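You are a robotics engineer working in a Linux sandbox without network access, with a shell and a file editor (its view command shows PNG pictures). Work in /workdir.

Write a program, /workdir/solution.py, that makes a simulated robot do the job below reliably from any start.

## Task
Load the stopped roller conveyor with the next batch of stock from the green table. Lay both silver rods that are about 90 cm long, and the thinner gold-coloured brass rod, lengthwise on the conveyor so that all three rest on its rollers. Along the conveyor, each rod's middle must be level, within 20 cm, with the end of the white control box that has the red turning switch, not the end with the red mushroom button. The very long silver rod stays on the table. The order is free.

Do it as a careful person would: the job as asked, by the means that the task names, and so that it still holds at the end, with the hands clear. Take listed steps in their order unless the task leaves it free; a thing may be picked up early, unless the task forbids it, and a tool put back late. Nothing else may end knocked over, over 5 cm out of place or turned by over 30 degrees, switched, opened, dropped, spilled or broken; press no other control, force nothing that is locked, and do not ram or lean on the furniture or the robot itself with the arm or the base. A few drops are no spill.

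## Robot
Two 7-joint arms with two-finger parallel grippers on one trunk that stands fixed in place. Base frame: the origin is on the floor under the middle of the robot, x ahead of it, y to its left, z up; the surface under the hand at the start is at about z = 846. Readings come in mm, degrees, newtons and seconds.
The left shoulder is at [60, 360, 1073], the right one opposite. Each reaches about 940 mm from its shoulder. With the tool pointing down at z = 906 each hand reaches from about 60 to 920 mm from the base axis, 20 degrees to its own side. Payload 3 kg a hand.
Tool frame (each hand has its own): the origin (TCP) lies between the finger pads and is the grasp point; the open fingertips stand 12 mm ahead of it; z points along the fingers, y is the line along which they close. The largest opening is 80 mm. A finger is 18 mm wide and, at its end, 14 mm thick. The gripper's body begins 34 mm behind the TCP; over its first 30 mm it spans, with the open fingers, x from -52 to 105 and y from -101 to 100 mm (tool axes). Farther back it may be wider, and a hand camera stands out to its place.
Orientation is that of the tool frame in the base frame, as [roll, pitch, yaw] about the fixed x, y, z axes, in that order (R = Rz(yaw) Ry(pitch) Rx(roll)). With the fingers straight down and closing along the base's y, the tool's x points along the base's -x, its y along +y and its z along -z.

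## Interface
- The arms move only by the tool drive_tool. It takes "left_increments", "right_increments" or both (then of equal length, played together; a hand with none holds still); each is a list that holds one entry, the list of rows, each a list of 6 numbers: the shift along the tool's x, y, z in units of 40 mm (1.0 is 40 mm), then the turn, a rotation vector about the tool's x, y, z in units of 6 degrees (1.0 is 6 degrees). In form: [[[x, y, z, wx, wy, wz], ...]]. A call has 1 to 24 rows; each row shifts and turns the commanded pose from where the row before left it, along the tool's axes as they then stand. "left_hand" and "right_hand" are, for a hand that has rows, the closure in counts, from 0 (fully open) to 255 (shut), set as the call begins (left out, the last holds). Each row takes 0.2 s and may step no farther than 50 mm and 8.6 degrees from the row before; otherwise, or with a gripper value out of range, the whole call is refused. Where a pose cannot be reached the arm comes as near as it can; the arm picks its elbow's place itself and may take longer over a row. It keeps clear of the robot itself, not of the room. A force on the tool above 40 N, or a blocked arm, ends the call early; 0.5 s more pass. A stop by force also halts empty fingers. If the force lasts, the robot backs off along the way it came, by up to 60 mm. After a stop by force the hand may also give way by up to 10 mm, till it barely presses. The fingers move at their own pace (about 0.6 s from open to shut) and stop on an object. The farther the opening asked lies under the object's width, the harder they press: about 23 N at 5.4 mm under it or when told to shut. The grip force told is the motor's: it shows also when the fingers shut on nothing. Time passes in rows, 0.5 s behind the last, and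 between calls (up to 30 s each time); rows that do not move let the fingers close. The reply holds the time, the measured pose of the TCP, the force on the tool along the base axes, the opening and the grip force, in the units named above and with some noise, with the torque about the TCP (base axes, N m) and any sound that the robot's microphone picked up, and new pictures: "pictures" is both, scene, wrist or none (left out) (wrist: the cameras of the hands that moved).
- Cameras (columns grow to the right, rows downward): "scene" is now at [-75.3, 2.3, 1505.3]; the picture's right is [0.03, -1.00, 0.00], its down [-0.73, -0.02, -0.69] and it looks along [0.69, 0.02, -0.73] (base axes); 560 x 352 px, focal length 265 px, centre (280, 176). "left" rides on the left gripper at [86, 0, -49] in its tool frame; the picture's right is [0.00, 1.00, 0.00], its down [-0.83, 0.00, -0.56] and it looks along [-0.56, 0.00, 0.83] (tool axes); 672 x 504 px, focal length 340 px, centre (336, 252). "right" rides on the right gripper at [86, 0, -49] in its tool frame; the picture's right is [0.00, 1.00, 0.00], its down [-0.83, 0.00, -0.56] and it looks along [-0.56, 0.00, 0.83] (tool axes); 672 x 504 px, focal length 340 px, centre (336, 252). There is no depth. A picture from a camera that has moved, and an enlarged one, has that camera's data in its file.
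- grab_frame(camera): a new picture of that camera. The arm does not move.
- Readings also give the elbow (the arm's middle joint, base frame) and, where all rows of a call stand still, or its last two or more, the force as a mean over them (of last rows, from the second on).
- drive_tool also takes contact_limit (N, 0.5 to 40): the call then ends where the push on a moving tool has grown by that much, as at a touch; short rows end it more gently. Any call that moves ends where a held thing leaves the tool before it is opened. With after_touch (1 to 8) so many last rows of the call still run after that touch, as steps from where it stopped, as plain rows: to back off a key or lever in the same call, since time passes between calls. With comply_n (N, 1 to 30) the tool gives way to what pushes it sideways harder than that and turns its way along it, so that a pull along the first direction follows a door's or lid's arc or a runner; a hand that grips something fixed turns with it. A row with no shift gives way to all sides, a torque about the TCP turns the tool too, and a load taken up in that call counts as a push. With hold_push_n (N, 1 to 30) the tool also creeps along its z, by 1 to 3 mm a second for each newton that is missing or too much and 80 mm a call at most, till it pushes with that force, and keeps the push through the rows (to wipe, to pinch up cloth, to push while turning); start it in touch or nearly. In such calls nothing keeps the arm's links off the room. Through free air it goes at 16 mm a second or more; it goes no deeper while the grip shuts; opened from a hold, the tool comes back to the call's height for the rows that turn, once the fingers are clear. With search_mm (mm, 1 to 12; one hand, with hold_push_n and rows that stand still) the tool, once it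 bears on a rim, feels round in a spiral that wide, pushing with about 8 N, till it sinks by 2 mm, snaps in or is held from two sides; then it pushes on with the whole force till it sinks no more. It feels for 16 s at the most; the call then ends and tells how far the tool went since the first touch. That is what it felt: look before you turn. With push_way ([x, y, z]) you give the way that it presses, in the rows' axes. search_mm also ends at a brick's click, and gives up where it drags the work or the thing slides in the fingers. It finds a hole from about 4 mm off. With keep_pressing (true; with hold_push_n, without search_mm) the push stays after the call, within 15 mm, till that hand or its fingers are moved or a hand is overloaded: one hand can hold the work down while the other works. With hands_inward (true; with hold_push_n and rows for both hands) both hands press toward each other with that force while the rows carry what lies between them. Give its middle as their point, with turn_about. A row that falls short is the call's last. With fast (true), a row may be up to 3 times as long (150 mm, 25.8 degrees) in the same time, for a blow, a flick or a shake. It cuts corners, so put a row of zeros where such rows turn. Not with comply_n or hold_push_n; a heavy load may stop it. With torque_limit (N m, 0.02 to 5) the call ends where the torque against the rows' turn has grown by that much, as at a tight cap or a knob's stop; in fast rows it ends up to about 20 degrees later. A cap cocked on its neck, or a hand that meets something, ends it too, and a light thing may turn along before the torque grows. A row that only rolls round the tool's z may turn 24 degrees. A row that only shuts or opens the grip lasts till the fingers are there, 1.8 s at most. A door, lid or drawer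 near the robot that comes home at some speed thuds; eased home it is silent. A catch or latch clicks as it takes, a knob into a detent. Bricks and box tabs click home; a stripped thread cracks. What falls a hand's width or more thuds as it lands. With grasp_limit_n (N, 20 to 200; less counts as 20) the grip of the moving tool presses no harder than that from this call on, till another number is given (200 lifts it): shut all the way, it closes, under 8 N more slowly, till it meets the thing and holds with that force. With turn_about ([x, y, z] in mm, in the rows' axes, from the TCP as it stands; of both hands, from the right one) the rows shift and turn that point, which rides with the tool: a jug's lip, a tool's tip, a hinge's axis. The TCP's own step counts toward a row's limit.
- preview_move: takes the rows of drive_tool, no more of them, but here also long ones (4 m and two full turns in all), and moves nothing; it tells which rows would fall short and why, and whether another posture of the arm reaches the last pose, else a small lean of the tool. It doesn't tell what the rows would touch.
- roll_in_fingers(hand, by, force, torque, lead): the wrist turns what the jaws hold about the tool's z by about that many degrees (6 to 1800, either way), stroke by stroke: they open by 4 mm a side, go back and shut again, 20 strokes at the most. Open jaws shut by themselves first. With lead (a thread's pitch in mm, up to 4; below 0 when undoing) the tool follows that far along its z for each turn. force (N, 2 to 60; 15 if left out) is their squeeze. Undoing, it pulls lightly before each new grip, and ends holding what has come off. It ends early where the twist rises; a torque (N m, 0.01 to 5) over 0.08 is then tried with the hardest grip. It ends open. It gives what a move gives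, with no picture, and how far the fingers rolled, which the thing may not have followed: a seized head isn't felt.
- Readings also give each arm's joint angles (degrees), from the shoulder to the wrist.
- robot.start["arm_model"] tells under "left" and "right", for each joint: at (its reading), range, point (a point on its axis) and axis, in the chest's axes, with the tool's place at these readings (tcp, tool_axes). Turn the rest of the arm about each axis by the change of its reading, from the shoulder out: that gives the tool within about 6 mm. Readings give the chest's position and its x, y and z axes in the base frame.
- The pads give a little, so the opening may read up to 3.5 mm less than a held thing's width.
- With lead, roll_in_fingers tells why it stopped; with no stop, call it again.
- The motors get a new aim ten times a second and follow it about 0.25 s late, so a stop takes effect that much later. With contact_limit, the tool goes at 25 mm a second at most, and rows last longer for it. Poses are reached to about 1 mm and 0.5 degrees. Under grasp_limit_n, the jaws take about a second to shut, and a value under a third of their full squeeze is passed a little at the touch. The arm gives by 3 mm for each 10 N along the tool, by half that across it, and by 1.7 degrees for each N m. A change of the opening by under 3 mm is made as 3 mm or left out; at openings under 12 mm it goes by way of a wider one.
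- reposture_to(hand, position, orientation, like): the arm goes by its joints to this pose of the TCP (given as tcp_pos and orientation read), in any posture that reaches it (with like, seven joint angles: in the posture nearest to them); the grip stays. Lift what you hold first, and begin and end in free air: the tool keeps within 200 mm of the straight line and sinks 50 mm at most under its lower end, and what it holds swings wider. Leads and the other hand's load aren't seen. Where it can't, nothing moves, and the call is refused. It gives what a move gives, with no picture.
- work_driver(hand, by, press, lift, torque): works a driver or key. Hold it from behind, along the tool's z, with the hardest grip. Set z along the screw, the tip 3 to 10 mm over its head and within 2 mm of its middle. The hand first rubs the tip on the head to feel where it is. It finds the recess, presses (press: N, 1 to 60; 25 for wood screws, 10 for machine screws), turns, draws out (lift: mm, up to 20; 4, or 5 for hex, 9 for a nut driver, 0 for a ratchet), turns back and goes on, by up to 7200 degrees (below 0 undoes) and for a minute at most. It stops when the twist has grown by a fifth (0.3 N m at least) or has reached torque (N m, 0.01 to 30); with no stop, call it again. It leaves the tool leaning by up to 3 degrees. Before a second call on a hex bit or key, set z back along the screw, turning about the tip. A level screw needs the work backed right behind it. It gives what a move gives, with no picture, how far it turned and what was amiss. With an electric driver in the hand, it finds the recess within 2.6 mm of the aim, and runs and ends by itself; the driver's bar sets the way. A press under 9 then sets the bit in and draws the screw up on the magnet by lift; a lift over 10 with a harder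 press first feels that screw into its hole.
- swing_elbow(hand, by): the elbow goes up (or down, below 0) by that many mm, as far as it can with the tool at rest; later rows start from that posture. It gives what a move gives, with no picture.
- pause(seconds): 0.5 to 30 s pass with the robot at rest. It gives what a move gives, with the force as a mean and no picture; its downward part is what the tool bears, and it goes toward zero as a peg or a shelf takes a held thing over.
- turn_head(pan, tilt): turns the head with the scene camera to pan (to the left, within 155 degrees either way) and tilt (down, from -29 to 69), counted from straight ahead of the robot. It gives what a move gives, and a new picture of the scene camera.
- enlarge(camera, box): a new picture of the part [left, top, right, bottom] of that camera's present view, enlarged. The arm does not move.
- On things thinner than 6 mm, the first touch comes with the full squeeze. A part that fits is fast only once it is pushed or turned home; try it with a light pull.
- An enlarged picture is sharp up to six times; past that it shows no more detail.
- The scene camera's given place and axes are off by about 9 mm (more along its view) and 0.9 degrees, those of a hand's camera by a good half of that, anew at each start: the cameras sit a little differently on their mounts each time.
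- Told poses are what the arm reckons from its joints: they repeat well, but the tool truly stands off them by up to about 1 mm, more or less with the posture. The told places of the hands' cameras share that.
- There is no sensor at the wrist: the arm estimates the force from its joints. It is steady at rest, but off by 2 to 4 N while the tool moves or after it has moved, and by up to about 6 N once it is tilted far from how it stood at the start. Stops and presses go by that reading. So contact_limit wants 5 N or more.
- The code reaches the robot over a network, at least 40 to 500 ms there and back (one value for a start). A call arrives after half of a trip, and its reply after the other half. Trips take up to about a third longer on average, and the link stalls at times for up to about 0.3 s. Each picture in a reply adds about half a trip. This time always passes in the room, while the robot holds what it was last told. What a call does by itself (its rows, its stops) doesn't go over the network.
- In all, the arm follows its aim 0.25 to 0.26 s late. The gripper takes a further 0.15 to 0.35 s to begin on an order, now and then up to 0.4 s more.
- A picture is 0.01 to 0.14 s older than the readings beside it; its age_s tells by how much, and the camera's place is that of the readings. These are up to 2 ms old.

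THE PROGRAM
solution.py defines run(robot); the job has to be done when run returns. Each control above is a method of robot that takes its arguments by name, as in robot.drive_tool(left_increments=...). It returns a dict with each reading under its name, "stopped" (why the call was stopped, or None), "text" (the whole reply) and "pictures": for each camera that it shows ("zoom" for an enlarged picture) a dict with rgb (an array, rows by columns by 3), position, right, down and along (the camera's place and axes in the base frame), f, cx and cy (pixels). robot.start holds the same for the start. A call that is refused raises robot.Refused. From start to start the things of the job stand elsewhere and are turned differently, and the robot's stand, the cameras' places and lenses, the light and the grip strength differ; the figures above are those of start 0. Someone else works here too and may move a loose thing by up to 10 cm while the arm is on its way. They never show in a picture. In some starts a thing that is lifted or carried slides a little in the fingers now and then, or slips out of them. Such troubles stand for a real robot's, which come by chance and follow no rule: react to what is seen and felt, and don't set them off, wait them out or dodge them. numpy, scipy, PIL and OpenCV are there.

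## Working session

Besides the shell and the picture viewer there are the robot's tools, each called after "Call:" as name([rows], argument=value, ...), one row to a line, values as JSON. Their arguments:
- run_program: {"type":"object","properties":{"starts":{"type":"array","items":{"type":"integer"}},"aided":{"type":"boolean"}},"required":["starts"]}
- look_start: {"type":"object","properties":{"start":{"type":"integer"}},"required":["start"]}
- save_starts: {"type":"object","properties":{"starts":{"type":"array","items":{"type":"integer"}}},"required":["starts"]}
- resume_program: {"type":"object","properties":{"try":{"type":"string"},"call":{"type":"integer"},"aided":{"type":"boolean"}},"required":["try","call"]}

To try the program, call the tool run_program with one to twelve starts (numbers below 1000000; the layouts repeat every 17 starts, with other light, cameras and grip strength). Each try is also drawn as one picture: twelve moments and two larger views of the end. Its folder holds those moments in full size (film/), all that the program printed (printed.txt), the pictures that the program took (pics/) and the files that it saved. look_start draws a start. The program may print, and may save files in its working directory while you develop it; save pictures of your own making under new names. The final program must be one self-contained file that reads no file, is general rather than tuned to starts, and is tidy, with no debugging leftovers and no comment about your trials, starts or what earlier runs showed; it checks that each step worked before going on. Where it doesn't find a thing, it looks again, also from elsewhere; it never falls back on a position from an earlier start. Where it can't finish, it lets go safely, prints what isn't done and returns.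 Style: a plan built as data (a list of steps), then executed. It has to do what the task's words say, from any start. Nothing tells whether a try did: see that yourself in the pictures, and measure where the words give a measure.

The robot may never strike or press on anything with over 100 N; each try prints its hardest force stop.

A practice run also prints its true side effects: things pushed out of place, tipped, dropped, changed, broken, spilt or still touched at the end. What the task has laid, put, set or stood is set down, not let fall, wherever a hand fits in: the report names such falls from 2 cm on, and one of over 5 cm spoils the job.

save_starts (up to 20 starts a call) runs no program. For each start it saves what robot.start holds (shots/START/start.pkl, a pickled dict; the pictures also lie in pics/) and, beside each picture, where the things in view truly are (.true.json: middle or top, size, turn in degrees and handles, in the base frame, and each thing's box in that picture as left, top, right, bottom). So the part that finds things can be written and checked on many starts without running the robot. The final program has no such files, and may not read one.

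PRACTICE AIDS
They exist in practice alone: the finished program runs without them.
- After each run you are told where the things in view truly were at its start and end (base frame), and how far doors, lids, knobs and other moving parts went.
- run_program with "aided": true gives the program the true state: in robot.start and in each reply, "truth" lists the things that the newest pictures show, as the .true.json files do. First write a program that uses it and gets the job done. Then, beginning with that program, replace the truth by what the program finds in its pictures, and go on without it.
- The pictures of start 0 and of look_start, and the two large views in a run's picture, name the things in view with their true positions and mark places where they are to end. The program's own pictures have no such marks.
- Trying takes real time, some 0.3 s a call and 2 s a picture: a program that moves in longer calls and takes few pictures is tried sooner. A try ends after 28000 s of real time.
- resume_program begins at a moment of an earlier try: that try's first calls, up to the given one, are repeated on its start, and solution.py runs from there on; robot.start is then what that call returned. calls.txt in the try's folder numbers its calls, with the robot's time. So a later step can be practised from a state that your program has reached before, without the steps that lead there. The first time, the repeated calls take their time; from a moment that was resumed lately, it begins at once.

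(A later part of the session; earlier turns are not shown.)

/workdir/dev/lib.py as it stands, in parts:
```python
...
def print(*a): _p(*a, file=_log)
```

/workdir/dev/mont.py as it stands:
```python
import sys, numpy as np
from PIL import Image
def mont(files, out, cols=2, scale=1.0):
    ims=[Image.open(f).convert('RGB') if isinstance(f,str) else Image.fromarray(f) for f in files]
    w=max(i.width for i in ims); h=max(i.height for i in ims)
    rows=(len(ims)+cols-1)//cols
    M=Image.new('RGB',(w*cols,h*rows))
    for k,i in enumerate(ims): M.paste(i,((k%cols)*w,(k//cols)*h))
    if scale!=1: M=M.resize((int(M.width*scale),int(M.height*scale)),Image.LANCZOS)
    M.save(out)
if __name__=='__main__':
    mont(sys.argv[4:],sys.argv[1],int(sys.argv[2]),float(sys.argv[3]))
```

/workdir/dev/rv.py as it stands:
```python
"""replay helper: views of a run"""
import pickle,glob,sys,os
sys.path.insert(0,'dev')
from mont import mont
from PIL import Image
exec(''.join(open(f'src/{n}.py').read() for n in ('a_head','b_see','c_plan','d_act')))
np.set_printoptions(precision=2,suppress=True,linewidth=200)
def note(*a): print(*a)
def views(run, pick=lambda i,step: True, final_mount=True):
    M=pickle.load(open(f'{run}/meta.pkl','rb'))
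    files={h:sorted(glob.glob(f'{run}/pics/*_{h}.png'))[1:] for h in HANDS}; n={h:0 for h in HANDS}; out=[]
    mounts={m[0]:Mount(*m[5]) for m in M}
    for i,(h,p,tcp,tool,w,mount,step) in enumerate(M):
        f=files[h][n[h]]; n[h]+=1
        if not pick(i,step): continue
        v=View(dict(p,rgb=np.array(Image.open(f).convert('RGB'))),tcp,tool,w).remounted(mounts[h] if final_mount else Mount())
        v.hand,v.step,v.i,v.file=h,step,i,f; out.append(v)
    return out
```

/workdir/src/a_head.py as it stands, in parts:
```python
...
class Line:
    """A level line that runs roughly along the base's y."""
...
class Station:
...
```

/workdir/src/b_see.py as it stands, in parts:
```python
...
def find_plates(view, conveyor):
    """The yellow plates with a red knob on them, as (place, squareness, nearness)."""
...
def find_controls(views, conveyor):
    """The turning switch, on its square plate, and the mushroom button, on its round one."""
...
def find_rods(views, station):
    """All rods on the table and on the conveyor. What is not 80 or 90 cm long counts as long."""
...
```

Call:
run_program(starts=[112,116,119,120,121,122,123,124])

```text
start 112: the program ran to its end; ended at 251 s after 96 calls; force stops 0; side effects: none; picture: runs/013_start112/film.png
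truly, at the start (base frame, mm): short silver rod middle [730.0, 140.0, 870.0], turned 0.0 degrees; roller conveyor top [425.0, -150.0, 850.0], turned 0.0 degrees; short silver rod middle [815.0, 140.0, 870.0], turned 0.0 degrees; brass rod middle [570.0, -426.0, 862.0], turned 3.0 degrees; red power switch middle [620.0, 195.0, 911.0], turned to 90.0 degrees (shut 0.0, open 90.0); black direction switch middle [620.0, 265.0, 912.0], turned to 0.0 degrees (shut 0.0, open 60.0); conveyor roller middle [425.0, -286.0, 825.0], turned to 0.0 degrees (shut 0.0, open 360.0); green start button middle [620.0, 330.0, 906.0], slid to -0.0 (shut 0.0, open 5.0); conveyor roller middle [425.0, -88.0, 825.0], turned to 0.0 degrees (shut 0.0, open 360.0); black stop button middle [620.0, 395.0, 906.0], slid to -0.0 (shut 0.0, open 5.0); conveyor roller middle [425.0, 109.0, 825.0], turned to 0.0 degrees (shut 0.0, open 360.0); conveyor roller middle [425.0, 307.0, 825.0], turned to 0.0 degrees (shut 0.0, open 360.0); conveyor roller middle [425.0, -484.0, 825.0], turned to 0.0 degrees (shut 0.0, open 360.0); blue index button middle [620.0, 465.0, 906.0], slid to -0.0 (shut 0.0, open 5.0); red emergency stop middle [620.0, 535.0, 927.0], slid to 0.0 (shut 0.0, open 8.0); conveyor roller middle [425.0, 505.0, 825.0], turned to 0.0 degrees (shut 0.0, open 360.0)
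truly, at the end (base frame, mm): short silver rod middle [479.0, 142.0, 870.0], turned 0.0 degrees; roller conveyor top [425.0, -150.0, 850.0], turned 0.0 degrees; short silver rod middle [417.0, 55.0, 870.0], turned 0.0 degrees; brass rod middle [366.0, 142.0, 862.0], turned 0.0 degrees; red emergency stop middle [620.0, 535.0, 927.0], slid to 0.0 (shut 0.0, open 8.0); blue index button middle [620.0, 465.0, 906.0], slid to -0.0 (shut 0.0, open 5.0); black stop button middle [620.0, 395.0, 906.0], slid to -0.0 (shut 0.0, open 5.0); green start button middle [620.0, 330.0, 906.0], slid to -0.0 (shut 0.0, open 5.0); conveyor roller middle [425.0, -484.0, 825.0], turned to 0.0 degrees (shut 0.0, open 360.0); conveyor roller middle [425.0, 505.0, 825.0], turned to -0.1 degrees (shut 0.0, open 360.0); black direction switch middle [620.0, 265.0, 912.0], turned to 0.0 degrees (shut 0.0, open 60.0); conveyor roller middle [425.0, 307.0, 825.0], turned to 0.0 degrees (shut 0.0, open 360.0); conveyor roller middle [425.0, -286.0, 825.0], turned to -0.0 degrees (shut 0.0, open 360.0); conveyor roller middle [425.0, -682.0, 825.0], turned to 0.0 degrees (shut 0.0, open 360.0); rubber stamp middle [600.0, 730.0, 889.0], turned 90.0 degrees; conveyor roller middle [425.0, 702.0, 825.0], turned to 0.0 degrees (shut 0.0, open 360.0)
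truly, parts that move: red power switch turns from 0 (shut) to 90 (open) degrees: 90 at the start, 90 to 90 on the way, 90 at the end; black direction switch turns from 0 (shut) to 60 (open) degrees: 0 at the start, 0 to 0 on the way, 0 at the end; conveyor roller turns from 0 (shut) to 360 (open) degrees: 0 at the start, 0 to 0.1 on the way, -0 at the end; green start button slides from 0 (shut) to 5 (open) mm: -0 at the start, -0 to -0 on the way, -0 at the end; conveyor roller turns from 0 (shut) to 360 (open) degrees: 0 at the start, 0 to 0.1 on the way, 0.1 at the end; black stop button slides from 0 (shut) to 5 (open) mm: -0 at the start, -0 to -0 on the way, -0 at the end; conveyor roller turns from 0 (shut) to 360 (open) degrees: 0 at the start, 0 to 0.5 on the way, 0.5 at the end; conveyor roller turns from 0 (shut) to 360 (open) degrees: 0 at the start, 0 to 0 on the way, 0 at the end
All three rods lie on the conveyor.

start 116: the program ran to its end; ended at 233 s after 94 calls; force stops 0; side effects: none; picture: runs/013_start116/film.png
truly, at the start (base frame, mm): short silver rod middle [680.0, 90.0, 870.0], turned 0.0 degrees; roller conveyor top [375.0, -200.0, 850.0], turned 0.0 degrees; short silver rod middle [765.0, 90.0, 870.0], turned 0.0 degrees; brass rod middle [585.0, -343.0, 862.0], turned -176.0 degrees; red power switch middle [570.0, 145.0, 911.0], turned to 90.0 degrees (shut 0.0, open 90.0); black direction switch middle [570.0, 215.0, 912.0], turned to 0.0 degrees (shut 0.0, open 60.0); green start button middle [570.0, 280.0, 906.0], slid to -0.0 (shut 0.0, open 5.0); black stop button middle [570.0, 345.0, 906.0], slid to -0.0 (shut 0.0, open 5.0); conveyor roller middle [375.0, -336.0, 825.0], turned to 0.0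 degrees (shut 0.0, open 360.0); blue index button middle [570.0, 415.0, 906.0], slid to -0.0 (shut 0.0, open 5.0); conveyor roller middle [375.0, -138.0, 825.0], turned to 0.0 degrees (shut 0.0, open 360.0); conveyor roller middle [375.0, 59.0, 825.0], turned to 0.0 degrees (shut 0.0, open 360.0); conveyor roller middle [375.0, -534.0, 825.0], turned to 0.0 degrees (shut 0.0, open 360.0); red emergency stop middle [570.0, 485.0, 927.0], slid to 0.0 (shut 0.0, open 8.0); conveyor roller middle [375.0, 257.0, 825.0], turned to 0.0 degrees (shut 0.0, open 360.0)
truly, at the end (base frame, mm): short silver rod middle [428.0, 91.0, 870.0], turned 0.0 degrees; roller conveyor top [375.0, -200.0, 850.0], turned 0.0 degrees; short silver rod middle [366.0, -2.0, 870.0], turned 0.0 degrees; brass rod middle [315.0, 89.0, 862.0], turned -180.0 degrees; red emergency stop middle [570.0, 485.0, 927.0], slid to 0.0 (shut 0.0, open 8.0); blue index button middle [570.0, 415.0, 906.0], slid to -0.0 (shut 0.0, open 5.0); black stop button middle [570.0, 345.0, 906.0], slid to -0.0 (shut 0.0, open 5.0); green start button middle [570.0, 280.0, 906.0], slid to -0.0 (shut 0.0, open 5.0); conveyor roller middle [375.0, 455.0, 825.0], turned to -0.0 degrees (shut 0.0, open 360.0); conveyor roller middle [375.0, -534.0, 825.0], turned to 0.0 degrees (shut 0.0, open 360.0); conveyor roller middle [375.0, -336.0, 825.0], turned to -0.0 degrees (shut 0.0, open 360.0); black direction switch middle [570.0, 215.0, 912.0], turned to 0.0 degrees (shut 0.0, open 60.0); conveyor roller middle [375.0, 652.0, 825.0], turned to 0.0 degrees (shut 0.0, open 360.0); conveyor roller middle [375.0, 257.0, 825.0], turned to 0.0 degrees (shut 0.0, open 360.0)
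truly, parts that move: red power switch turns from 0 (shut) to 90 (open) degrees: 90 at the start, 90 to 90 on the way, 90 at the end; black direction switch turns from 0 (shut) to 60 (open) degrees: 0 at the start, 0 to 0 on the way, 0 at the end; green start button slides from 0 (shut) to 5 (open) mm: -0 at the start, -0 to -0 on the way, -0 at the end; black stop button slides from 0 (shut) to 5 (open) mm: -0 at the start, -0 to -0 on the way, -0 at the end; conveyor roller turns from 0 (shut) to 360 (open) degrees: 0 at the start, 0 to 0 on the way, -0 at the end; blue index button slides from 0 (shut) to 5 (open) mm: -0 at the start, -0 to -0 on the way, -0 at the end; conveyor roller turns from 0 (shut) to 360 (open) degrees: 0 at the start, 0 to 0.1 on the way, 0.1 at the end; conveyor roller turns from 0 (shut) to 360 (open) degrees: 0 at the start, 0 to 0.4 on the way, 0.4 at the end
All three rods lie on the conveyor.

start 119: the program ran to its end; ended at 214 s after 95 calls; force stops 0; side effects: none; picture: runs/013_start119/film.png
truly, at the start (base frame, mm): short silver rod middle [800.0, 204.0, 870.0], turned 0.0 degrees; roller conveyor top [475.0, -150.0, 850.0], turned 0.0 degrees; short silver rod middle [865.0, 140.0, 870.0], turned 0.0 degrees; brass rod middle [641.0, -298.0, 862.0], turned 177.0 degrees; red power switch middle [670.0, 195.0, 911.0], turned to 90.0 degrees (shut 0.0, open 90.0); black direction switch middle [670.0, 265.0, 912.0], turned to 0.0 degrees (shut 0.0, open 60.0); conveyor roller middle [475.0, 109.0, 825.0], turned to 0.0 degrees (shut 0.0, open 360.0); conveyor roller middle [475.0, -286.0, 825.0], turned to 0.0 degrees (shut 0.0, open 360.0); green start button middle [670.0, 330.0,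 906.0], slid to -0.0 (shut 0.0, open 5.0); conveyor roller middle [475.0, -88.0, 825.0], turned to 0.0 degrees (shut 0.0, open 360.0); conveyor roller middle [475.0, 307.0, 825.0], turned to 0.0 degrees (shut 0.0, open 360.0); black stop button middle [670.0, 395.0, 906.0], slid to -0.0 (shut 0.0, open 5.0); conveyor roller middle [475.0, -484.0, 825.0], turned to 0.0 degrees (shut 0.0, open 360.0); red emergency stop middle [670.0, 535.0, 927.0], slid to 0.0 (shut 0.0, open 8.0)
truly, at the end (base frame, mm): short silver rod middle [528.0, 141.0, 870.0], turned 0.0 degrees; roller conveyor top [475.0, -150.0, 850.0], turned 0.0 degrees; short silver rod middle [463.0, 142.0, 870.0], turned 0.0 degrees; brass rod middle [414.0, 143.0, 862.0], turned -180.0 degrees; red emergency stop middle [670.0, 535.0, 927.0], slid to 0.0 (shut 0.0, open 8.0); conveyor roller middle [475.0, -484.0, 825.0], turned to 0.0 degrees (shut 0.0, open 360.0); black stop button middle [670.0, 395.0, 906.0], slid to -0.0 (shut 0.0, open 5.0); conveyor roller middle [475.0, 505.0, 825.0], turned to 0.0 degrees (shut 0.0, open 360.0); green start button middle [670.0, 330.0, 906.0], slid to -0.0 (shut 0.0, open 5.0); conveyor roller middle [475.0, 307.0, 825.0], turned to 0.0 degrees (shut 0.0, open 360.0); conveyor roller middle [475.0, -286.0, 825.0], turned to 0.1 degrees (shut 0.0, open 360.0); black direction switch middle [670.0, 265.0, 912.0], turned to 0.0 degrees (shut 0.0, open 60.0); conveyor roller middle [475.0, -682.0, 825.0], turned to 0.0 degrees (shut 0.0, open 360.0); conveyor roller middle [475.0, 702.0, 825.0], turned to 0.0 degrees (shut 0.0, open 360.0)
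truly, parts that move: red power switch turns from 0 (shut) to 90 (open) degrees: 90 at the start, 90 to 90 on the way, 90 at the end; black direction switch turns from 0 (shut) to 60 (open) degrees: 0 at the start, 0 to 0 on the way, 0 at the end; conveyor roller turns from 0 (shut) to 360 (open) degrees: 0 at the start, 0 to 0.3 on the way, 0.3 at the end; conveyor roller turns from 0 (shut) to 360 (open) degrees: 0 at the start, 0 to 0.1 on the way, 0.1 at the end; green start button slides from 0 (shut) to 5 (open) mm: -0 at the start, -0 to -0 on the way, -0 at the end; conveyor roller turns from 0 (shut) to 360 (open) degrees: 0 at the start, 0 to 0.1 on the way, 0.1 at the end; conveyor roller turns from 0 (shut) to 360 (open) degrees: 0 at the start, 0 to 0 on the way, 0 at the end; black stop button slides from 0 (shut) to 5 (open) mm: -0 at the start, -0 to -0 on the way, -0 at the end
All three rods lie on the conveyor.

start 120: the program ran to its end; ended at 221 s after 95 calls; force stops 0; side effects: none; picture: runs/013_start120/film.png
truly, at the start (base frame, mm): short silver rod middle [730.0, 140.0, 870.0], turned 0.0 degrees; roller conveyor top [425.0, -150.0, 850.0], turned 0.0 degrees; short silver rod middle [815.0, 140.0, 870.0], turned 0.0 degrees; brass rod middle [632.0, -304.0, 862.0], turned -178.0 degrees; red power switch middle [620.0, 195.0, 911.0], turned to 90.0 degrees (shut 0.0, open 90.0); black direction switch middle [620.0, 265.0, 912.0], turned to 0.0 degrees (shut 0.0, open 60.0); green start button middle [620.0, 330.0, 906.0], slid to -0.0 (shut 0.0, open 5.0); black stop button middle [620.0, 395.0, 906.0], slid to -0.0 (shut 0.0, open 5.0); conveyor roller middle [425.0, 109.0, 825.0], turned to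 0.0 degrees (shut 0.0, open 360.0); conveyor roller middle [425.0, -286.0, 825.0], turned to 0.0 degrees (shut 0.0, open 360.0); conveyor roller middle [425.0, 307.0, 825.0], turned to 0.0 degrees (shut 0.0, open 360.0); conveyor roller middle [425.0, -88.0, 825.0], turned to 0.0 degrees (shut 0.0, open 360.0); blue index button middle [620.0, 465.0, 906.0], slid to -0.0 (shut 0.0, open 5.0); conveyor roller middle [425.0, -484.0, 825.0], turned to 0.0 degrees (shut 0.0, open 360.0); red emergency stop middle [620.0, 535.0, 927.0], slid to 0.0 (shut 0.0, open 8.0); long silver rod middle [890.0, -150.0, 870.0], turned 0.0 degrees
truly, at the end (base frame, mm): short silver rod middle [479.0, 138.0, 870.0], turned 0.0 degrees; roller conveyor top [425.0, -150.0, 850.0], turned 0.0 degrees; short silver rod middle [417.0, 52.0, 870.0], turned 0.0 degrees; brass rod middle [365.0, 142.0, 862.0], turned 180.0 degrees; red emergency stop middle [620.0, 535.0, 927.0], slid to 0.0 (shut 0.0, open 8.0); blue index button middle [620.0, 465.0, 906.0], slid to -0.0 (shut 0.0, open 5.0); black stop button middle [620.0, 395.0, 906.0], slid to -0.0 (shut 0.0, open 5.0); green start button middle [620.0, 330.0, 906.0], slid to -0.0 (shut 0.0, open 5.0); conveyor roller middle [425.0, -484.0, 825.0], turned to 0.0 degrees (shut 0.0, open 360.0); conveyor roller middle [425.0, 505.0, 825.0], turned to 0.0 degrees (shut 0.0, open 360.0); black direction switch middle [620.0, 265.0, 912.0], turned to 0.0 degrees (shut 0.0, open 60.0); conveyor roller middle [425.0, 307.0, 825.0], turned to 0.0 degrees (shut 0.0, open 360.0); conveyor roller middle [425.0, -286.0, 825.0], turned to -0.0 degrees (shut 0.0, open 360.0); conveyor roller middle [425.0, -682.0, 825.0], turned to 0.0 degrees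 (shut 0.0, open 360.0); rubber stamp middle [600.0, 730.0, 889.0], turned 90.0 degrees; conveyor roller middle [425.0, 702.0, 825.0], turned to 0.0 degrees (shut 0.0, open 360.0)
truly, parts that move: red power switch turns from 0 (shut) to 90 (open) degrees: 90 at the start, 90 to 90 on the way, 90 at the end; black direction switch turns from 0 (shut) to 60 (open) degrees: 0 at the start, 0 to 0 on the way, 0 at the end; green start button slides from 0 (shut) to 5 (open) mm: -0 at the start, -0 to -0 on the way, -0 at the end; black stop button slides from 0 (shut) to 5 (open) mm: -0 at the start, -0 to -0 on the way, -0 at the end; conveyor roller turns from 0 (shut) to 360 (open) degrees: 0 at the start, 0 to 0.4 on the way, 0.4 at the end; conveyor roller turns from 0 (shut) to 360 (open) degrees: 0 at the start, 0 to 0 on the way, -0 at the end; conveyor roller turns from 0 (shut) to 360 (open) degrees: 0 at the start, 0 to 0 on the way, 0 at the end; conveyor roller turns from 0 (shut) to 360 (open) degrees: 0 at the start, 0 to 0.1 on the way, 0 at the end
All three rods lie on the conveyor.

start 121: the program ran to its end; ended at 253 s after 96 calls; force stops 0; side effects: none; picture: runs/013_start121/film.png
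truly, at the start (base frame, mm): short silver rod middle [730.0, 40.0, 870.0], turned 0.0 degrees; roller conveyor top [425.0, -250.0, 850.0], turned 0.0 degrees; short silver rod middle [815.0, 40.0, 870.0], turned 0.0 degrees; brass rod middle [639.0, -564.0, 862.0], turned -178.0 degrees; red power switch middle [620.0, 95.0, 911.0], turned to 90.0 degrees (shut 0.0, open 90.0); black direction switch middle [620.0, 165.0, 912.0], turned to 0.0 degrees (shut 0.0, open 60.0); green start button middle [620.0, 230.0, 906.0], slid to -0.0 (shut 0.0, open 5.0); black stop button middle [620.0, 295.0, 906.0], slid to -0.0 (shut 0.0, open 5.0); conveyor roller middle [425.0, -386.0, 825.0], turned to 0.0 degrees (shut 0.0, open 360.0); conveyor roller middle [425.0, 9.0, 825.0], turned to 0.0 degrees (shut 0.0, open 360.0); conveyor roller middle [425.0, -188.0, 825.0], turned to 0.0 degrees (shut 0.0, open 360.0); conveyor roller middle [425.0, 207.0, 825.0], turned to 0.0 degrees (shut 0.0, open 360.0); blue index button middle [620.0, 365.0, 906.0], slid to -0.0 (shut 0.0, open 5.0); conveyor roller middle [425.0, -584.0, 825.0], turned to 0.0 degrees (shut 0.0, open 360.0); red emergency stop middle [620.0, 435.0, 927.0], slid to 0.0 (shut 0.0, open 8.0)
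truly, at the end (base frame, mm): short silver rod middle [480.0, 39.0, 870.0], turned 0.0 degrees; roller conveyor top [425.0, -250.0, 850.0], turned 0.0 degrees; short silver rod middle [418.0, 9.0, 870.0], turned 0.0 degrees; brass rod middle [366.0, 36.0, 862.0], turned -180.0 degrees; red emergency stop middle [620.0, 435.0, 927.0], slid to 0.0 (shut 0.0, open 8.0); blue index button middle [620.0, 365.0, 906.0], slid to -0.0 (shut 0.0, open 5.0); conveyor roller middle [425.0, 405.0, 825.0], turned to -0.0 degrees (shut 0.0, open 360.0); rubber stamp middle [600.0, 630.0, 889.0], turned 90.0 degrees; black stop button middle [620.0, 295.0, 906.0], slid to -0.0 (shut 0.0, open 5.0); conveyor roller middle [425.0, -386.0, 825.0], turned to -0.0 degrees (shut 0.0, open 360.0); conveyor roller middle [425.0, -584.0, 825.0], turned to 0.0 degrees (shut 0.0, open 360.0); conveyor roller middle [425.0, 602.0, 825.0], turned to 0.0 degrees (shut 0.0, open 360.0); green start button middle [620.0, 230.0, 906.0], slid to -0.0 (shut 0.0, open 5.0)
truly, parts that move: red power switch turns from 0 (shut) to 90 (open) degrees: 90 at the start, 90 to 90 on the way, 90 at the end; black direction switch turns from 0 (shut) to 60 (open) degrees: 0 at the start, 0 to 0 on the way, 0 at the end; green start button slides from 0 (shut) to 5 (open) mm: -0 at the start, -0 to -0 on the way, -0 at the end; black stop button slides from 0 (shut) to 5 (open) mm: -0 at the start, -0 to -0 on the way, -0 at the end; conveyor roller turns from 0 (shut) to 360 (open) degrees: 0 at the start, 0 to 0 on the way, -0 at the end; conveyor roller turns from 0 (shut) to 360 (open) degrees: 0 at the start, 0 to 0 on the way, 0 at the end; conveyor roller turns from 0 (shut) to 360 (open) degrees: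 0 at the start, 0 to 0 on the way, 0 at the end; conveyor roller turns from 0 (shut) to 360 (open) degrees: 0 at the start, 0 to 0 on the way, 0 at the end
All three rods lie on the conveyor.

start 122: the program ran to its end; ended at 239 s after 105 calls; force stops 0; side effects: none; picture: runs/013_start122/film.png
truly, at the start (base frame, mm): short silver rod middle [730.0, 90.0, 870.0], turned 0.0 degrees; roller conveyor top [425.0, -200.0, 850.0], turned 0.0 degrees; short silver rod middle [815.0, 90.0, 870.0], turned 0.0 degrees; brass rod middle [612.0, -537.0, 862.0], turned 179.0 degrees; red emergency stop middle [620.0, 485.0, 927.0], slid to 0.0 (shut 0.0, open 8.0); conveyor roller middle [425.0, 652.0, 825.0], turned to 0.0 degrees (shut 0.0, open 360.0); conveyor roller middle [425.0, 455.0, 825.0], turned to 0.0 degrees (shut 0.0, open 360.0); rubber stamp middle [600.0, 680.0, 889.0], turned 90.0 degrees; conveyor roller middle [425.0, -336.0, 825.0], turned to 0.0 degrees (shut 0.0, open 360.0); blue index button middle [620.0, 415.0, 906.0], slid to -0.0 (shut 0.0, open 5.0); black stop button middle [620.0, 345.0, 906.0], slid to -0.0 (shut 0.0, open 5.0); conveyor roller middle [425.0, -138.0, 825.0], turned to 0.0 degrees (shut 0.0, open 360.0); conveyor roller middle [425.0, -534.0, 825.0], turned to 0.0 degrees (shut 0.0, open 360.0); green start button middle [620.0, 280.0, 906.0], slid to -0.0 (shut 0.0, open 5.0); conveyor roller middle [425.0, 850.0, 825.0], turned to 0.0 degrees (shut 0.0, open 360.0); conveyor roller middle [425.0, 257.0, 825.0], turned to 0.0 degrees (shut 0.0, open 360.0)
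truly, at the end (base frame, mm): short silver rod middle [479.0, 96.0, 870.0], turned 0.0 degrees; roller conveyor top [425.0, -200.0, 850.0], turned 0.0 degrees; short silver rod middle [417.0, 32.0, 870.0], turned 0.0 degrees; brass rod middle [365.0, 91.0, 862.0], turned 180.0 degrees; blue index button middle [620.0, 415.0, 906.0], slid to -0.0 (shut 0.0, open 5.0); black stop button middle [620.0, 345.0, 906.0], slid to -0.0 (shut 0.0, open 5.0); conveyor roller middle [425.0, 455.0, 825.0], turned to 0.0 degrees (shut 0.0, open 360.0); conveyor roller middle [425.0, -534.0, 825.0], turned to 0.0 degrees (shut 0.0, open 360.0); green start button middle [620.0, 280.0, 906.0], slid to -0.0 (shut 0.0, open 5.0); conveyor roller middle [425.0, -336.0, 825.0], turned to -0.0 degrees (shut 0.0, open 360.0); conveyor roller middle [425.0, 652.0, 825.0], turned to 0.0 degrees (shut 0.0, open 360.0); black direction switch middle [620.0, 215.0, 912.0], turned to 0.0 degrees (shut 0.0, open 60.0); conveyor roller middle [425.0, 257.0, 825.0], turned to 0.0 degrees (shut 0.0, open 360.0)
truly, parts that move: red emergency stop slides from 0 (shut) to 8 (open) mm: 0 at the start, 0 to 0 on the way, 0 at the end; conveyor roller turns from 0 (shut) to 360 (open) degrees: 0 at the start, 0 to 0 on the way, 0 at the end; conveyor roller turns from 0 (shut) to 360 (open) degrees: 0 at the start, 0 to 0 on the way, 0 at the end; conveyor roller turns from 0 (shut) to 360 (open) degrees: 0 at the start, 0 to 0 on the way, -0 at the end; blue index button slides from 0 (shut) to 5 (open) mm: -0 at the start, -0 to -0 on the way, -0 at the end; black stop button slides from 0 (shut) to 5 (open) mm: -0 at the start, -0 to -0 on the way, -0 at the end; conveyor roller turns from 0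 (shut) to 360 (open) degrees: 0 at the start, 0 to 0 on the way, 0 at the end; conveyor roller turns from 0 (shut) to 360 (open) degrees: 0 at the start, 0 to 0 on the way, 0 at the end
All three rods lie on the conveyor.

start 123: the program ran to its end; ended at 210 s after 95 calls; force stops 0; side effects: none; picture: runs/013_start123/film.png
truly, at the start (base frame, mm): short silver rod middle [730.0, 90.0, 870.0], turned 0.0 degrees; roller conveyor top [425.0, -200.0, 850.0], turned 0.0 degrees; short silver rod middle [815.0, 90.0, 870.0], turned 0.0 degrees; brass rod middle [619.0, -379.0, 862.0], turned -177.0 degrees; red power switch middle [620.0, 145.0, 911.0], turned to 90.0 degrees (shut 0.0, open 90.0); black direction switch middle [620.0, 215.0, 912.0], turned to 0.0 degrees (shut 0.0, open 60.0); green start button middle [620.0, 280.0, 906.0], slid to -0.0 (shut 0.0, open 5.0); black stop button middle [620.0, 345.0, 906.0], slid to -0.0 (shut 0.0, open 5.0); conveyor roller middle [425.0, 59.0, 825.0], turned to 0.0 degrees (shut 0.0, open 360.0); conveyor roller middle [425.0, -336.0, 825.0], turned to 0.0 degrees (shut 0.0, open 360.0); conveyor roller middle [425.0, 257.0, 825.0], turned to 0.0 degrees (shut 0.0, open 360.0); blue index button middle [620.0, 415.0, 906.0], slid to -0.0 (shut 0.0, open 5.0); conveyor roller middle [425.0, -138.0, 825.0], turned to 0.0 degrees (shut 0.0, open 360.0); conveyor roller middle [425.0, -534.0, 825.0], turned to 0.0 degrees (shut 0.0, open 360.0); long silver rod middle [890.0, -200.0, 870.0], turned 0.0 degrees; conveyor roller middle [425.0, 455.0, 825.0], turned to 0.0 degrees (shut 0.0, open 360.0)
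truly, at the end (base frame, mm): short silver rod middle [480.0, 99.0, 870.0], turned 0.0 degrees; roller conveyor top [425.0, -200.0, 850.0], turned 0.0 degrees; short silver rod middle [417.0, 36.0, 870.0], turned 0.0 degrees; brass rod middle [365.0, 94.0, 862.0], turned 180.0 degrees; blue index button middle [620.0, 415.0, 906.0], slid to -0.0 (shut 0.0, open 5.0); black stop button middle [620.0, 345.0, 906.0], slid to -0.0 (shut 0.0, open 5.0); conveyor roller middle [425.0, 455.0, 825.0], turned to -0.0 degrees (shut 0.0, open 360.0); conveyor roller middle [425.0, -534.0, 825.0], turned to 0.0 degrees (shut 0.0, open 360.0); green start button middle [620.0, 280.0, 906.0], slid to -0.0 (shut 0.0, open 5.0); conveyor roller middle [425.0, -336.0, 825.0], turned to 0.0 degrees (shut 0.0, open 360.0); conveyor roller middle [425.0, 652.0, 825.0], turned to 0.0 degrees (shut 0.0, open 360.0); black direction switch middle [620.0, 215.0, 912.0], turned to 0.0 degrees (shut 0.0, open 60.0); conveyor roller middle [425.0, 257.0, 825.0], turned to 0.0 degrees (shut 0.0, open 360.0)
truly, parts that move: red power switch turns from 0 (shut) to 90 (open) degrees: 90 at the start, 90 to 90 on the way, 90 at the end; black direction switch turns from 0 (shut) to 60 (open) degrees: 0 at the start, 0 to 0 on the way, 0 at the end; green start button slides from 0 (shut) to 5 (open) mm: -0 at the start, -0 to -0 on the way, -0 at the end; black stop button slides from 0 (shut) to 5 (open) mm: -0 at the start, -0 to -0 on the way, -0 at the end; conveyor roller turns from 0 (shut) to 360 (open) degrees: 0 at the start, 0 to 0.2 on the way, 0.2 at the end; conveyor roller turns from 0 (shut) to 360 (open) degrees: 0 at the start, 0 to 0 on the way, 0 at the end; conveyor roller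 turns from 0 (shut) to 360 (open) degrees: 0 at the start, 0 to 0 on the way, 0 at the end; blue index button slides from 0 (shut) to 5 (open) mm: -0 at the start, -0 to -0 on the way, -0 at the end
All three rods lie on the conveyor.

start 124: the program ran to its end; ended at 232 s after 95 calls; force stops 0; side effects: none; picture: runs/013_start124/film.png
truly, at the start (base frame, mm): short silver rod middle [725.0, 160.0, 870.0], turned 177.0 degrees; roller conveyor top [425.0, -200.0, 850.0], turned 0.0 degrees; short silver rod middle [815.0, 90.0, 870.0], turned 0.0 degrees; brass rod middle [619.0, -367.0, 862.0], turned -179.0 degrees; red power switch middle [620.0, 145.0, 911.0], turned to 90.0 degrees (shut 0.0, open 90.0); black direction switch middle [620.0, 215.0, 912.0], turned to 0.0 degrees (shut 0.0, open 60.0); green start button middle [620.0, 280.0, 906.0], slid to -0.0 (shut 0.0, open 5.0); black stop button middle [620.0, 345.0, 906.0], slid to -0.0 (shut 0.0, open 5.0); conveyor roller middle [425.0, -336.0, 825.0], turned to 0.0 degrees (shut 0.0, open 360.0); blue index button middle [620.0, 415.0, 906.0], slid to -0.0 (shut 0.0, open 5.0); conveyor roller middle [425.0, -534.0, 825.0], turned to 0.0 degrees (shut 0.0, open 360.0); red emergency stop middle [620.0, 485.0, 927.0], slid to 0.0 (shut 0.0, open 8.0); conveyor roller middle [425.0, 59.0, 825.0], turned to 0.0 degrees (shut 0.0, open 360.0); conveyor roller middle [425.0, 257.0, 825.0], turned to 0.0 degrees (shut 0.0, open 360.0); conveyor roller middle [425.0, -138.0, 825.0], turned to 0.0 degrees (shut 0.0, open 360.0)
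truly, at the end (base frame, mm): short silver rod middle [480.0, 87.0, 870.0], turned 180.0 degrees; roller conveyor top [425.0, -200.0, 850.0], turned 0.0 degrees; short silver rod middle [417.0, 1.0, 870.0], turned 0.0 degrees; brass rod middle [367.0, 92.0, 862.0], turned -180.0 degrees; red emergency stop middle [620.0, 485.0, 927.0], slid to 0.0 (shut 0.0, open 8.0); blue index button middle [620.0, 415.0, 906.0], slid to -0.0 (shut 0.0, open 5.0); black stop button middle [620.0, 345.0, 906.0], slid to -0.0 (shut 0.0, open 5.0); conveyor roller middle [425.0, 455.0, 825.0], turned to 0.0 degrees (shut 0.0, open 360.0); conveyor roller middle [425.0, -534.0, 825.0], turned to 0.0 degrees (shut 0.0, open 360.0); green start button middle [620.0, 280.0, 906.0], slid to -0.0 (shut 0.0, open 5.0); conveyor roller middle [425.0, -336.0, 825.0], turned to 0.0 degrees (shut 0.0, open 360.0); rubber stamp middle [600.0, 680.0, 889.0], turned 90.0 degrees; conveyor roller middle [425.0, 652.0, 825.0], turned to 0.0 degrees (shut 0.0, open 360.0); black direction switch middle [620.0, 215.0, 912.0], turned to 0.0 degrees (shut 0.0, open 60.0); conveyor roller middle [425.0, 257.0, 825.0], turned to 0.1 degrees (shut 0.0, open 360.0)
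truly, parts that move: red power switch turns from 0 (shut) to 90 (open) degrees: 90 at the start, 90 to 90 on the way, 90 at the end; black direction switch turns from 0 (shut) to 60 (open) degrees: 0 at the start, 0 to 0 on the way, 0 at the end; green start button slides from 0 (shut) to 5 (open) mm: -0 at the start, -0 to -0 on the way, -0 at the end; black stop button slides from 0 (shut) to 5 (open) mm: -0 at the start, -0 to -0 on the way, -0 at the end; conveyor roller turns from 0 (shut) to 360 (open) degrees: 0 at the start, 0 to 0 on the way, 0 at the end; blue index button slides from 0 (shut) to 5 (open) mm: -0 at the start, -0 to -0 on the way, -0 at the end; conveyor roller turns from 0 (shut) to 360 (open) degrees: 0 at the start, 0 to 0 on the way, 0 at the end; red emergency stop slides from 0 (shut) to 8 (open) mm: 0 at the start, 0 to 0 on the way, 0 at the end
All three rods lie on the conveyor.
```

```bash
cd /workdir && cat > dev/sum.py <<'E'
import sys,re
for run in sys.argv[1:]:
    L=open(run+'/log.txt').read().split('\n'); out=[]; step=''
    for l in L:
        if l.startswith('TRANSFER'): out.append('\n   '+l.split()[1][0]+' '+re.sub(r"Grip\(hand=|along=|depth=|[()']",'',l[l.index('(Grip'):l.index('->')]).replace('eft','').replace('ight','')+re.sub(r'[()]','',l[l.rindex('['):]))
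        elif l.startswith('aim'): out.append('aim '+' '.join(l.split()[2:4])+('' if 'True' in l else ' MOVED'))
        elif l.startswith('held'): out.append(l[l.index('['):].replace(' False False',''))
        elif l.startswith('TROUBLE'): out.append('!! '+l[8:120])
        elif l.startswith('SURVEY'): out.append('S%s'%l.split()[1])
        elif l.startswith('    t'):
            if 'stopped' in l: out.append(step+' stop '+','.join(re.findall(r'e\[[^\]]*?(-?\d+\.\d*) *\]',l)))
        elif l.startswith('  '): step=l.strip()
    print(run,' '.join(out))
E
python3 dev/sum.py runs/013*; grep -h SURVEY runs/013_start122/log.txt | cut -c1-250
```

```text
runs/013_start112 S18 
   b r, 0.0, -4, lean 0 [0.5, 4.3] aim 0.2 -4.2 [-8.3 -8.9] set_down stop 5.7 S29 
   s l, -50.0, 4, r, -375.0, 4 lean 0 [4.0, 3.7, 10.4, 3.7] aim -1.1 -0.0 aim -0.3 -0.7 S39 
   s l, 250.0, 2, r, -375.0, 4 lean 0 [12.4, 2.5, 10.4, 8.0] aim -1.3 -0.6 aim -0.5 -0.7 set_down stop 1.9,2.6 S49
runs/013_start116 S18 
   b r, 0.0, -1, lean 0 [7.7, 2.9] aim -0.6 -1.8 [-9.1 -9.1] S29 
   s l, -50.0, 4, r, -375.0, 4 lean 0 [4.0, 3.7, 10.4, 3.7] aim -0.3 -0.0 aim -0.2 0.8 S39 
   s l, 250.0, 2, r, -375.0, 4 lean 0 [12.4, 2.7, 10.5, 10.0] aim 0.2 0.1 aim 0.2 0.2 S49
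runs/013_start119 S18 
   b r, 0.0, -1, lean 0 [11.5, 2.9] aim 0.8 -4.1 [-8.2 -8.8] S29 
   s l, -110.0, 4, r, -375.0, 4 lean 0 [5.1, 3.7, 6.2, 3.7] aim -0.1 0.8 aim 0.9 0.5 set_down stop 1.,1.1 S39 
   s l, 250.0, 2, r, -375.0, 2 lean 6 [16.9, 1.7, 16.2, 2.2] aim 0.4 0.9 aim 0.6 1.2 S49
runs/013_start120 S18 
   b r, 0.0, -1, lean 0 [7.5, 2.9] aim -0.1 -2.7 [-9.3 -9.7] set_down stop 1.7 S29 
   s l, -50.0, 4, r, -375.0, 4 lean 0 [4.0, 3.7, 10.5, 3.7] aim -0.5 -0.0 aim -0.4 -0.1 set_down stop 0.7,0.6 set_down stop 0.8 S39 
   s l, 250.0, 4, r, -375.0, 4 lean 0 [10.4, 1.5, 10.5, 10.0] aim 0.2 -0.6 aim -0.3 -0.7 S49
runs/013_start121 S18 
   b r, 0.0, -1, lean 0 [21.5, 2.9] aim -0.5 -2.9 [-9.2 -9.2] set_down stop 3.6 S29 
   s l, -50.0, 4, r, -375.0, 4 lean 0 [4.0, 3.7, 10.4, 3.7] aim -1.7 0.5 aim -1.0 0.3 S39 
   s l, 250.0, 4, r, -390.0, 4 lean 0 [10.5, 2.0, 10.4, 2.5] aim -1.9 -0.1 aim -1.1 0.3 set_down stop 1.7,3.3 S49
runs/013_start122 S28 
   b r, 0.0, -1, lean 0 [21.5, 2.9] aim 0.3 -4.1 [-8.8 -9.4] set_down stop 2.8 S39 
   s l, -50.0, 4, r, -375.0, 4 lean 0 [4.0, 3.7, 10.5, 3.7] aim -1.0 0.6 aim -0.8 0.4 S49 
   s l, 250.0, 2, r, -390.0, 4 lean 0 [12.4, 2.0, 10.5, 8.0] aim -0.4 0.2 aim -0.6 0.4 S59
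runs/013_start123 S18 
   b r, 0.0, -1, lean 0 [9.4, 2.9] aim 0.2 -1.9 [-7.1 -8. ] S29 
   s l, -50.0, 4, r, -375.0, 4 lean 0 [4.0, 3.7, 10.4, 3.7] aim -0.9 0.2 aim -0.3 1.4 set_down stop 1.6,1.4 S39 
   s l, 250.0, 4, r, -390.0, 4 lean 0 [10.4, 1.7, 10.4, 8.0] aim -1.3 0.2 aim -0.8 1.3 S49
runs/013_start124 S18 
   b r, 0.0, -1, lean 0 [21.5, 2.9] aim -0.4 -4.9 [-9.1 -9.6] S29 
   s l, -125.0, 4, r, -375.0, 4 lean 0 [4.0, 3.7, 10.3, 3.7] aim -0.5 -0.3 aim -0.9 0.1 S39 
   s l, 250.0, 4, r, -375.0, 4 lean 0 [10.4, 0.9, 10.3, 8.0] aim -0.5 -0.4 aim -0.1 -0.4 set_down stop 1.1,2.5 S49
SURVEY 28 goal 93 brass [ 613.  -537.3] -0.93 805; long [ 890.6 -117. ] 0.06 1805; silver [816.3  85.4] 0.07 900; silver [731.3  87.8] 0.05 895;
SURVEY 39 goal 93 brass [365.3  89.9] -0.18 800; long [ 890.6 -114.5] 0.06 1800; silver [816.2  85.4] 0.07 900; silver [731.3  87.8] 0.05 895;
SURVEY 49 goal 93 brass [365.1  89.9] -0.17 800; long [ 890.5 -117. ] 0.06 1795; silver [816.   90.4] 0.05 900; silver [478.4 100.1] 0.02 880;
SURVEY 59 goal 93 brass [364.8  89.9] 0.07 800; long [ 890.6 -117. ] 0.04 1805; silver [479.7  92.6] 0.34 895; silver [416.6  32.5] 0.18 905;
```

```bash
cd /workdir && for d in runs/00[5-9]* runs/010*; do echo "$d $(wc -l < $d/printed.txt) $(ls $d | tr '\n' ' ')"; done | head -40; sed -n 1,40p runs/009_start9/printed.txt | cut -c1-200; python3 dev/sum.py runs/011* runs/012_start1{02,07,10,11,13,15}
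```

```text
runs/005_start0 12 calls.txt film film.png pics printed.txt solution.py 
runs/005_start10 12 calls.txt film film.png pics printed.txt solution.py 
runs/005_start13 12 calls.txt film film.png pics printed.txt solution.py 
runs/005_start5 12 calls.txt film film.png pics printed.txt solution.py 
runs/006_start10 0 calls.txt film film.png log.txt pics printed.txt shots.pkl solution.py 
runs/006_start13 0 calls.txt film film.png log.txt pics printed.txt shots.pkl solution.py 
runs/006_start5 0 calls.txt film film.png log.txt pics printed.txt shots.pkl solution.py 
runs/007_start0 0 calls.txt film film.png log.txt pics printed.txt shots.pkl solution.py zoom.pkl 
runs/008_start1 0 calls.txt film film.png log.txt pics printed.txt shots.pkl solution.py 
runs/008_start2 9 calls.txt film film.png log.txt pics printed.txt solution.py 
runs/008_start3 0 calls.txt film film.png log.txt pics printed.txt shots.pkl solution.py 
runs/008_start4 0 calls.txt film film.png log.txt pics printed.txt shots.pkl solution.py 
runs/008_start6 0 calls.txt film film.png log.txt pics printed.txt shots.pkl solution.py 
runs/008_start7 0 calls.txt film film.png log.txt pics printed.txt shots.pkl solution.py 
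runs/008_start8 9 calls.txt film film.png log.txt pics printed.txt solution.py 
runs/008_start9 0 calls.txt film film.png log.txt pics printed.txt shots.pkl solution.py 
runs/009_start1 0 calls.txt film film.png log.txt pics printed.txt shots.pkl solution.py 
runs/009_start20 0 calls.txt film film.png log.txt pics printed.txt shots.pkl solution.py 
runs/009_start21 0 calls.txt film film.png log.txt pics printed.txt shots.pkl solution.py 
runs/009_start22 0 calls.txt film film.png log.txt pics printed.txt shots.pkl solution.py 
runs/009_start4 0 calls.txt film film.png log.txt pics printed.txt shots.pkl solution.py 
runs/009_start9 0 calls.txt film film.png log.txt pics printed.txt shots.pkl solution.py 
runs/010_start11 0 calls.txt film film.png log.txt pics printed.txt shots.pkl solution.py 
runs/010_start13 0 calls.txt film film.png log.txt pics printed.txt shots.pkl solution.py 
runs/010_start16 0 calls.txt film film.png log.txt pics printed.txt shots.pkl solution.py 
runs/010_start29 0 calls.txt film film.png log.txt pics printed.txt shots.pkl solution.py 
runs/010_start5 0 calls.txt film film.png log.txt pics printed.txt shots.pkl solution.py 
runs/010_start8 0 calls.txt film film.png log.txt pics printed.txt shots.pkl solution.py 
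runs/011_start101 S18 
   b r, np.float640.0, -1, lean 0 [np.float648.4, np.float642.9] aim 0.5 -2.9 MOVED [ 0.4 -0.1] S29 
   s l, np.float64-50.0, 4, r, np.float64-375.0, 4 lean 0 [np.float644.0, np.float643.7, np.float6410.4, np.float643.7] aim -0.4 0.4 MOVED aim 0.6 0.7 MOVED [5.1 2.7] [3.3 3. ] S41 
   s l, np.float64250.0, 2, r, np.float64-375.0, 4 lean 0 [np.float6412.4, np.float642.1, np.float6410.4, np.float646.1] aim -0.2 -0.1 MOVED aim 0.6 0.7 MOVED [5.3 5.3] [-4.   1.4] S53
runs/012_start102 S18 
   b r, 0.0, -1, lean 0 [11.6, 2.9] aim -0.1 -2.8 MOVED [-1.8 -2.2] set_down stop 2.4 S29 
   s l, -110.0, 4, r, -375.0, 4 lean 0 [5.3, 3.7, 6.4, 3.7] aim -1.1 0.2 MOVED aim -0.4 -0.4 MOVED S39 
   s l, 250.0, 0, r, -375.0, 2 lean 6 [17.0, 2.0, 16.6, 2.1] aim -1.2 -0.1 MOVED aim -0.9 0.8 MOVED S49
runs/012_start107 S18 
   b r, 0.0, -1, lean 0 [21.5, 2.9] aim 0.0 -3.9 MOVED [-1.1 -1.1] S29 
   s l, -125.0, 4, r, -375.0, 4 lean 0 [4.0, 3.7, 10.4, 3.7] aim -0.4 0.4 MOVED aim 0.1 0.8 MOVED S39 
   s l, 250.0, 0, r, -375.0, 2 lean 0 [14.4, 2.0, 12.4, 2.3] aim -1.0 0.6 MOVED aim -0.7 -0.3 MOVED set_down stop 3.7,2.4 S49
runs/012_start110 S18 
   b r, 0.0, -1, lean 0 [21.5, 2.9] aim 1.3 -2.8 MOVED [-2.7 -2.3] S29 
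   s l, -50.0, 4, r, -375.0, 4 lean 0 [3.8, 3.7, 10.2, 3.7] aim 0.1 0.7 MOVED aim 0.9 -0.5 MOVED S39 
   s l, 250.0, 0, r, -375.0, 4 lean 0 [4.0, 3.2, 10.2, 10.0] aim 0.5 -0.1 MOVED aim 0.7 -0.4 MOVED S49
runs/012_start111 S18 
   b r, 0.0, -1, lean 0 [21.5, 2.9] aim 0.7 -1.9 MOVED [1.3 0.3] set_down stop 6.7 S29 
   s l, -65.0, 4, r, -375.0, 4 lean 0 [3.8, 3.7, 10.3, 3.7] aim 0.5 -1.0 MOVED aim 0.3 0.5 MOVED S39 
   s l, 250.0, 4, r, -390.0, 4 lean 0 [10.4, 1.7, 10.3, 5.0] aim 0.4 -0.5 MOVED aim 0.1 0.6 MOVED S49
runs/012_start113 S18 
   b r, 0.0, -1, lean 0 [6.5, 2.9] aim -0.4 -0.8 MOVED [1.1 1.1] S29 
   s l, -50.0, 4, r, -375.0, 4 lean 0 [4.0, 3.7, 10.4, 3.7] aim -0.7 0.1 MOVED aim -0.6 1.1 MOVED set_down stop 2.,0.4 set_down stop 2.1 S39 
   s l, 355.0, 4, r, -375.0, 2 lean 0 [10.4, 3.6, 12.4, 1.5] aim -0.9 0.6 MOVED aim -0.9 1.1 MOVED S49
runs/012_start115 S18 
   b r, 0.0, -1, lean 0 [8.6, 2.9] aim 0.0 -1.8 MOVED [-1.2 -1.2] S29 
   s l, -50.0, 4, r, -375.0, 4 lean 0 [4.0, 3.7, 10.1, 3.7] aim -0.4 -0.1 MOVED aim 0.3 -0.2 MOVED set_down stop 2.1,1. set_down stop 1. S39 
   s l, 160.0, 0, r, -390.0, 0 lean 9 [-0.8, 3.5, 9.3, 2.9] aim -0.7 0.2 MOVED aim -0.1 0.6 MOVED set_down stop 1.2,1.4 S49
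```

```bash
cd /workdir && sed -n 1,30p runs/010_start13/log.txt | cut -c1-220; grep -c stopped runs/009*/log.txt runs/010*/log.txt; grep -h stopped runs/009*/log.txt runs/010*/log.txt | cut -c1-170 | head -30
```

```text
t 3.6 left to [ 430  330 1120] err [ 0.4  0.1 -0.2] [ 0.1 -0.2 -0. ] F [0.6, 0.7, -0.5] T [0.16, 0.08, 0.26] w 80.0 0.0 q [22.1, -34.8, -14.9, 143.6, -9.2, 70.3, -77.1] None
t 3.6 right to [ 430 -330 1120] err [-0.7  0.3  0.7] [-0.1  0.  -0.2] F [1.8, 0.7, -0.3] T [0.11, 0.39, -0.06] w 80.0 0.2 q [19.1, -34.5, -12.3, 143.6, -7.4, 70.5, -78.4] None
t 5.9 left to [ 455.  250. 1020.] err [-0.3 -0.3  0.3] [-0.3  0.1 -0. ] F [-0.7, 0.4, -0.8] T [0.06, 0.14, 0.22] w 80.0 0.0 q [27.1, -20.6, -11.5, 148.1, -4.7, 52.3, -70.7] None
t 5.9 right to [ 455. -250. 1020.] err [ 0.5 -0.2  0.8] [0.3 0.  0.2] F [-0.2, -0.1, 0.2] T [0.09, 0.0, 0.03] w 80.0 0.1 q [23.9, -20.4, -8.4, 148.1, -3.4, 52.1, -72.1] None
t 10.6 left to [ 690.  560. 1180.] err [ 0.4 -0.7  0.9] [-0.02  0.02 -0.31] F [-0.5, -0.3, -0.8] T [-0.02, 0.12, 0.16] w 80.0 0.0 q [9.6, 13.1, -25.4, 90.5, -13.4, 68.1, -100.2] None
t 10.6 right to [ 690. -790. 1180.] err [-1.3  1.   0.8] [-0.09 -0.17 -0.22] F [-0.6, 1.4, -1.6] T [-0.23, 0.02, 0.1] w 80.0 0.0 q [-12.5, 33.7, -28.7, 63.4, 1.9, 70.4, -124.1] None
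t 13.6 left to [ 690.  330. 1180.] err [ 1.  -0.8 -1.2] [0.5 0.1 0.1] F [0.2, 1.2, -1.5] T [0.0, 0.32, 0.24] w 80.0 0.1 q [16.7, 9.9, -15.2, 91.6, 2.0, 74.0, -88.4] None
t 13.6 right to [ 690. -520. 1180.] err [ 0.2 -0.5 -0.3] [-0.2  0.2  0.3] F [-0.3, -1.1, -1.2] T [0.33, -0.01, -0.07] w 80.0 0.1 q [4.5, 14.2, -22.1, 86.2, 6.7, 76.0, -108.4] None
t 16.5 left to [ 690.   80. 1180.] err [-0.1  0.1  0.9] [-0.1 -0.2 -0.1] F [-0.2, 0.4, -0.5] T [0.09, 0.02, 0.14] w 80.0 0.1 q [31.5, 22.0, -9.1, 73.9, 1.5, 79.5, -67.1] None
t 16.5 right to [ 690. -280. 1180.] err [0.3 0.5 0. ] [-0.2  0.1 -0.1] F [-0.1, -0.3, -0.4] T [0.16, 0.15, -0.18] w 80.0 0.0 q [18.2, 10.6, -11.9, 90.4, 1.5, 74.5, -83.6] None
runs/009_start1/log.txt:0
runs/009_start20/log.txt:0
runs/009_start21/log.txt:0
runs/009_start22/log.txt:0
runs/009_start4/log.txt:0
runs/009_start9/log.txt:0
runs/010_start11/log.txt:0
runs/010_start13/log.txt:0
runs/010_start16/log.txt:0
runs/010_start29/log.txt:0
runs/010_start5/log.txt:0
runs/010_start8/log.txt:0
```

```bash
cd /workdir && cat > dev/t8.py <<'E'
exec(open('dev/rv.py').read())
import sys,re
run=sys.argv[1]; a,b=int(sys.argv[2]),int(sys.argv[3])
l=[x for x in open(run+'/log.txt') if x.startswith('CONV')][0]
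cx=float(re.search(r'\[ *([\d.]+)',l).group(1)); conv=Line(np.array([cx,0,850.]),float(re.search(r'yaw=\((.*?)\)',l).group(1)))
V=views(run,lambda i,s:a<=i<b)
for v in V: print(v.hand,v.tcp.round(),[(p[0].round(),round(p[1],2)) for p in find_plates(v,conv)])
c=find_controls(V,conv); print(c)
if c:
    for r in find_rods(V,Station(conv,*c,())): print(r)
mont([v.rgb for v in V],'pics/a.png',4,.5)
E
python3 dev/t8.py runs/013_start122 10 18
```

```text
left [ 349.  478. 1121.] []
right [ 349. -478. 1121.] []
left [ 420.  441. 1010.] []
right [ 422. -440. 1010.] []
left [ 421.  440. 1180.] [(array([614., 486., 900.]), 0.83)]
right [ 423. -439. 1181.] []
left [ 531.  441. 1130.] [(array([620., 145., 900.]), 0.97), (array([613., 489., 900.]), 0.82)]
right [ 532. -440. 1129.] []
(array([620.35, 145.2 , 900.  ]), array([613.01, 489.19, 900.  ]))
Rod(centre=array([817.05,  70.39, 870.  ]), yaw=np.float64(0.05778074497304725), kind='silver', length=np.float64(850.0))
Rod(centre=array([732.18,  87.81, 870.  ]), yaw=np.float64(0.06743245226931245), kind='silver', length=np.float64(884.9999999999999))
```

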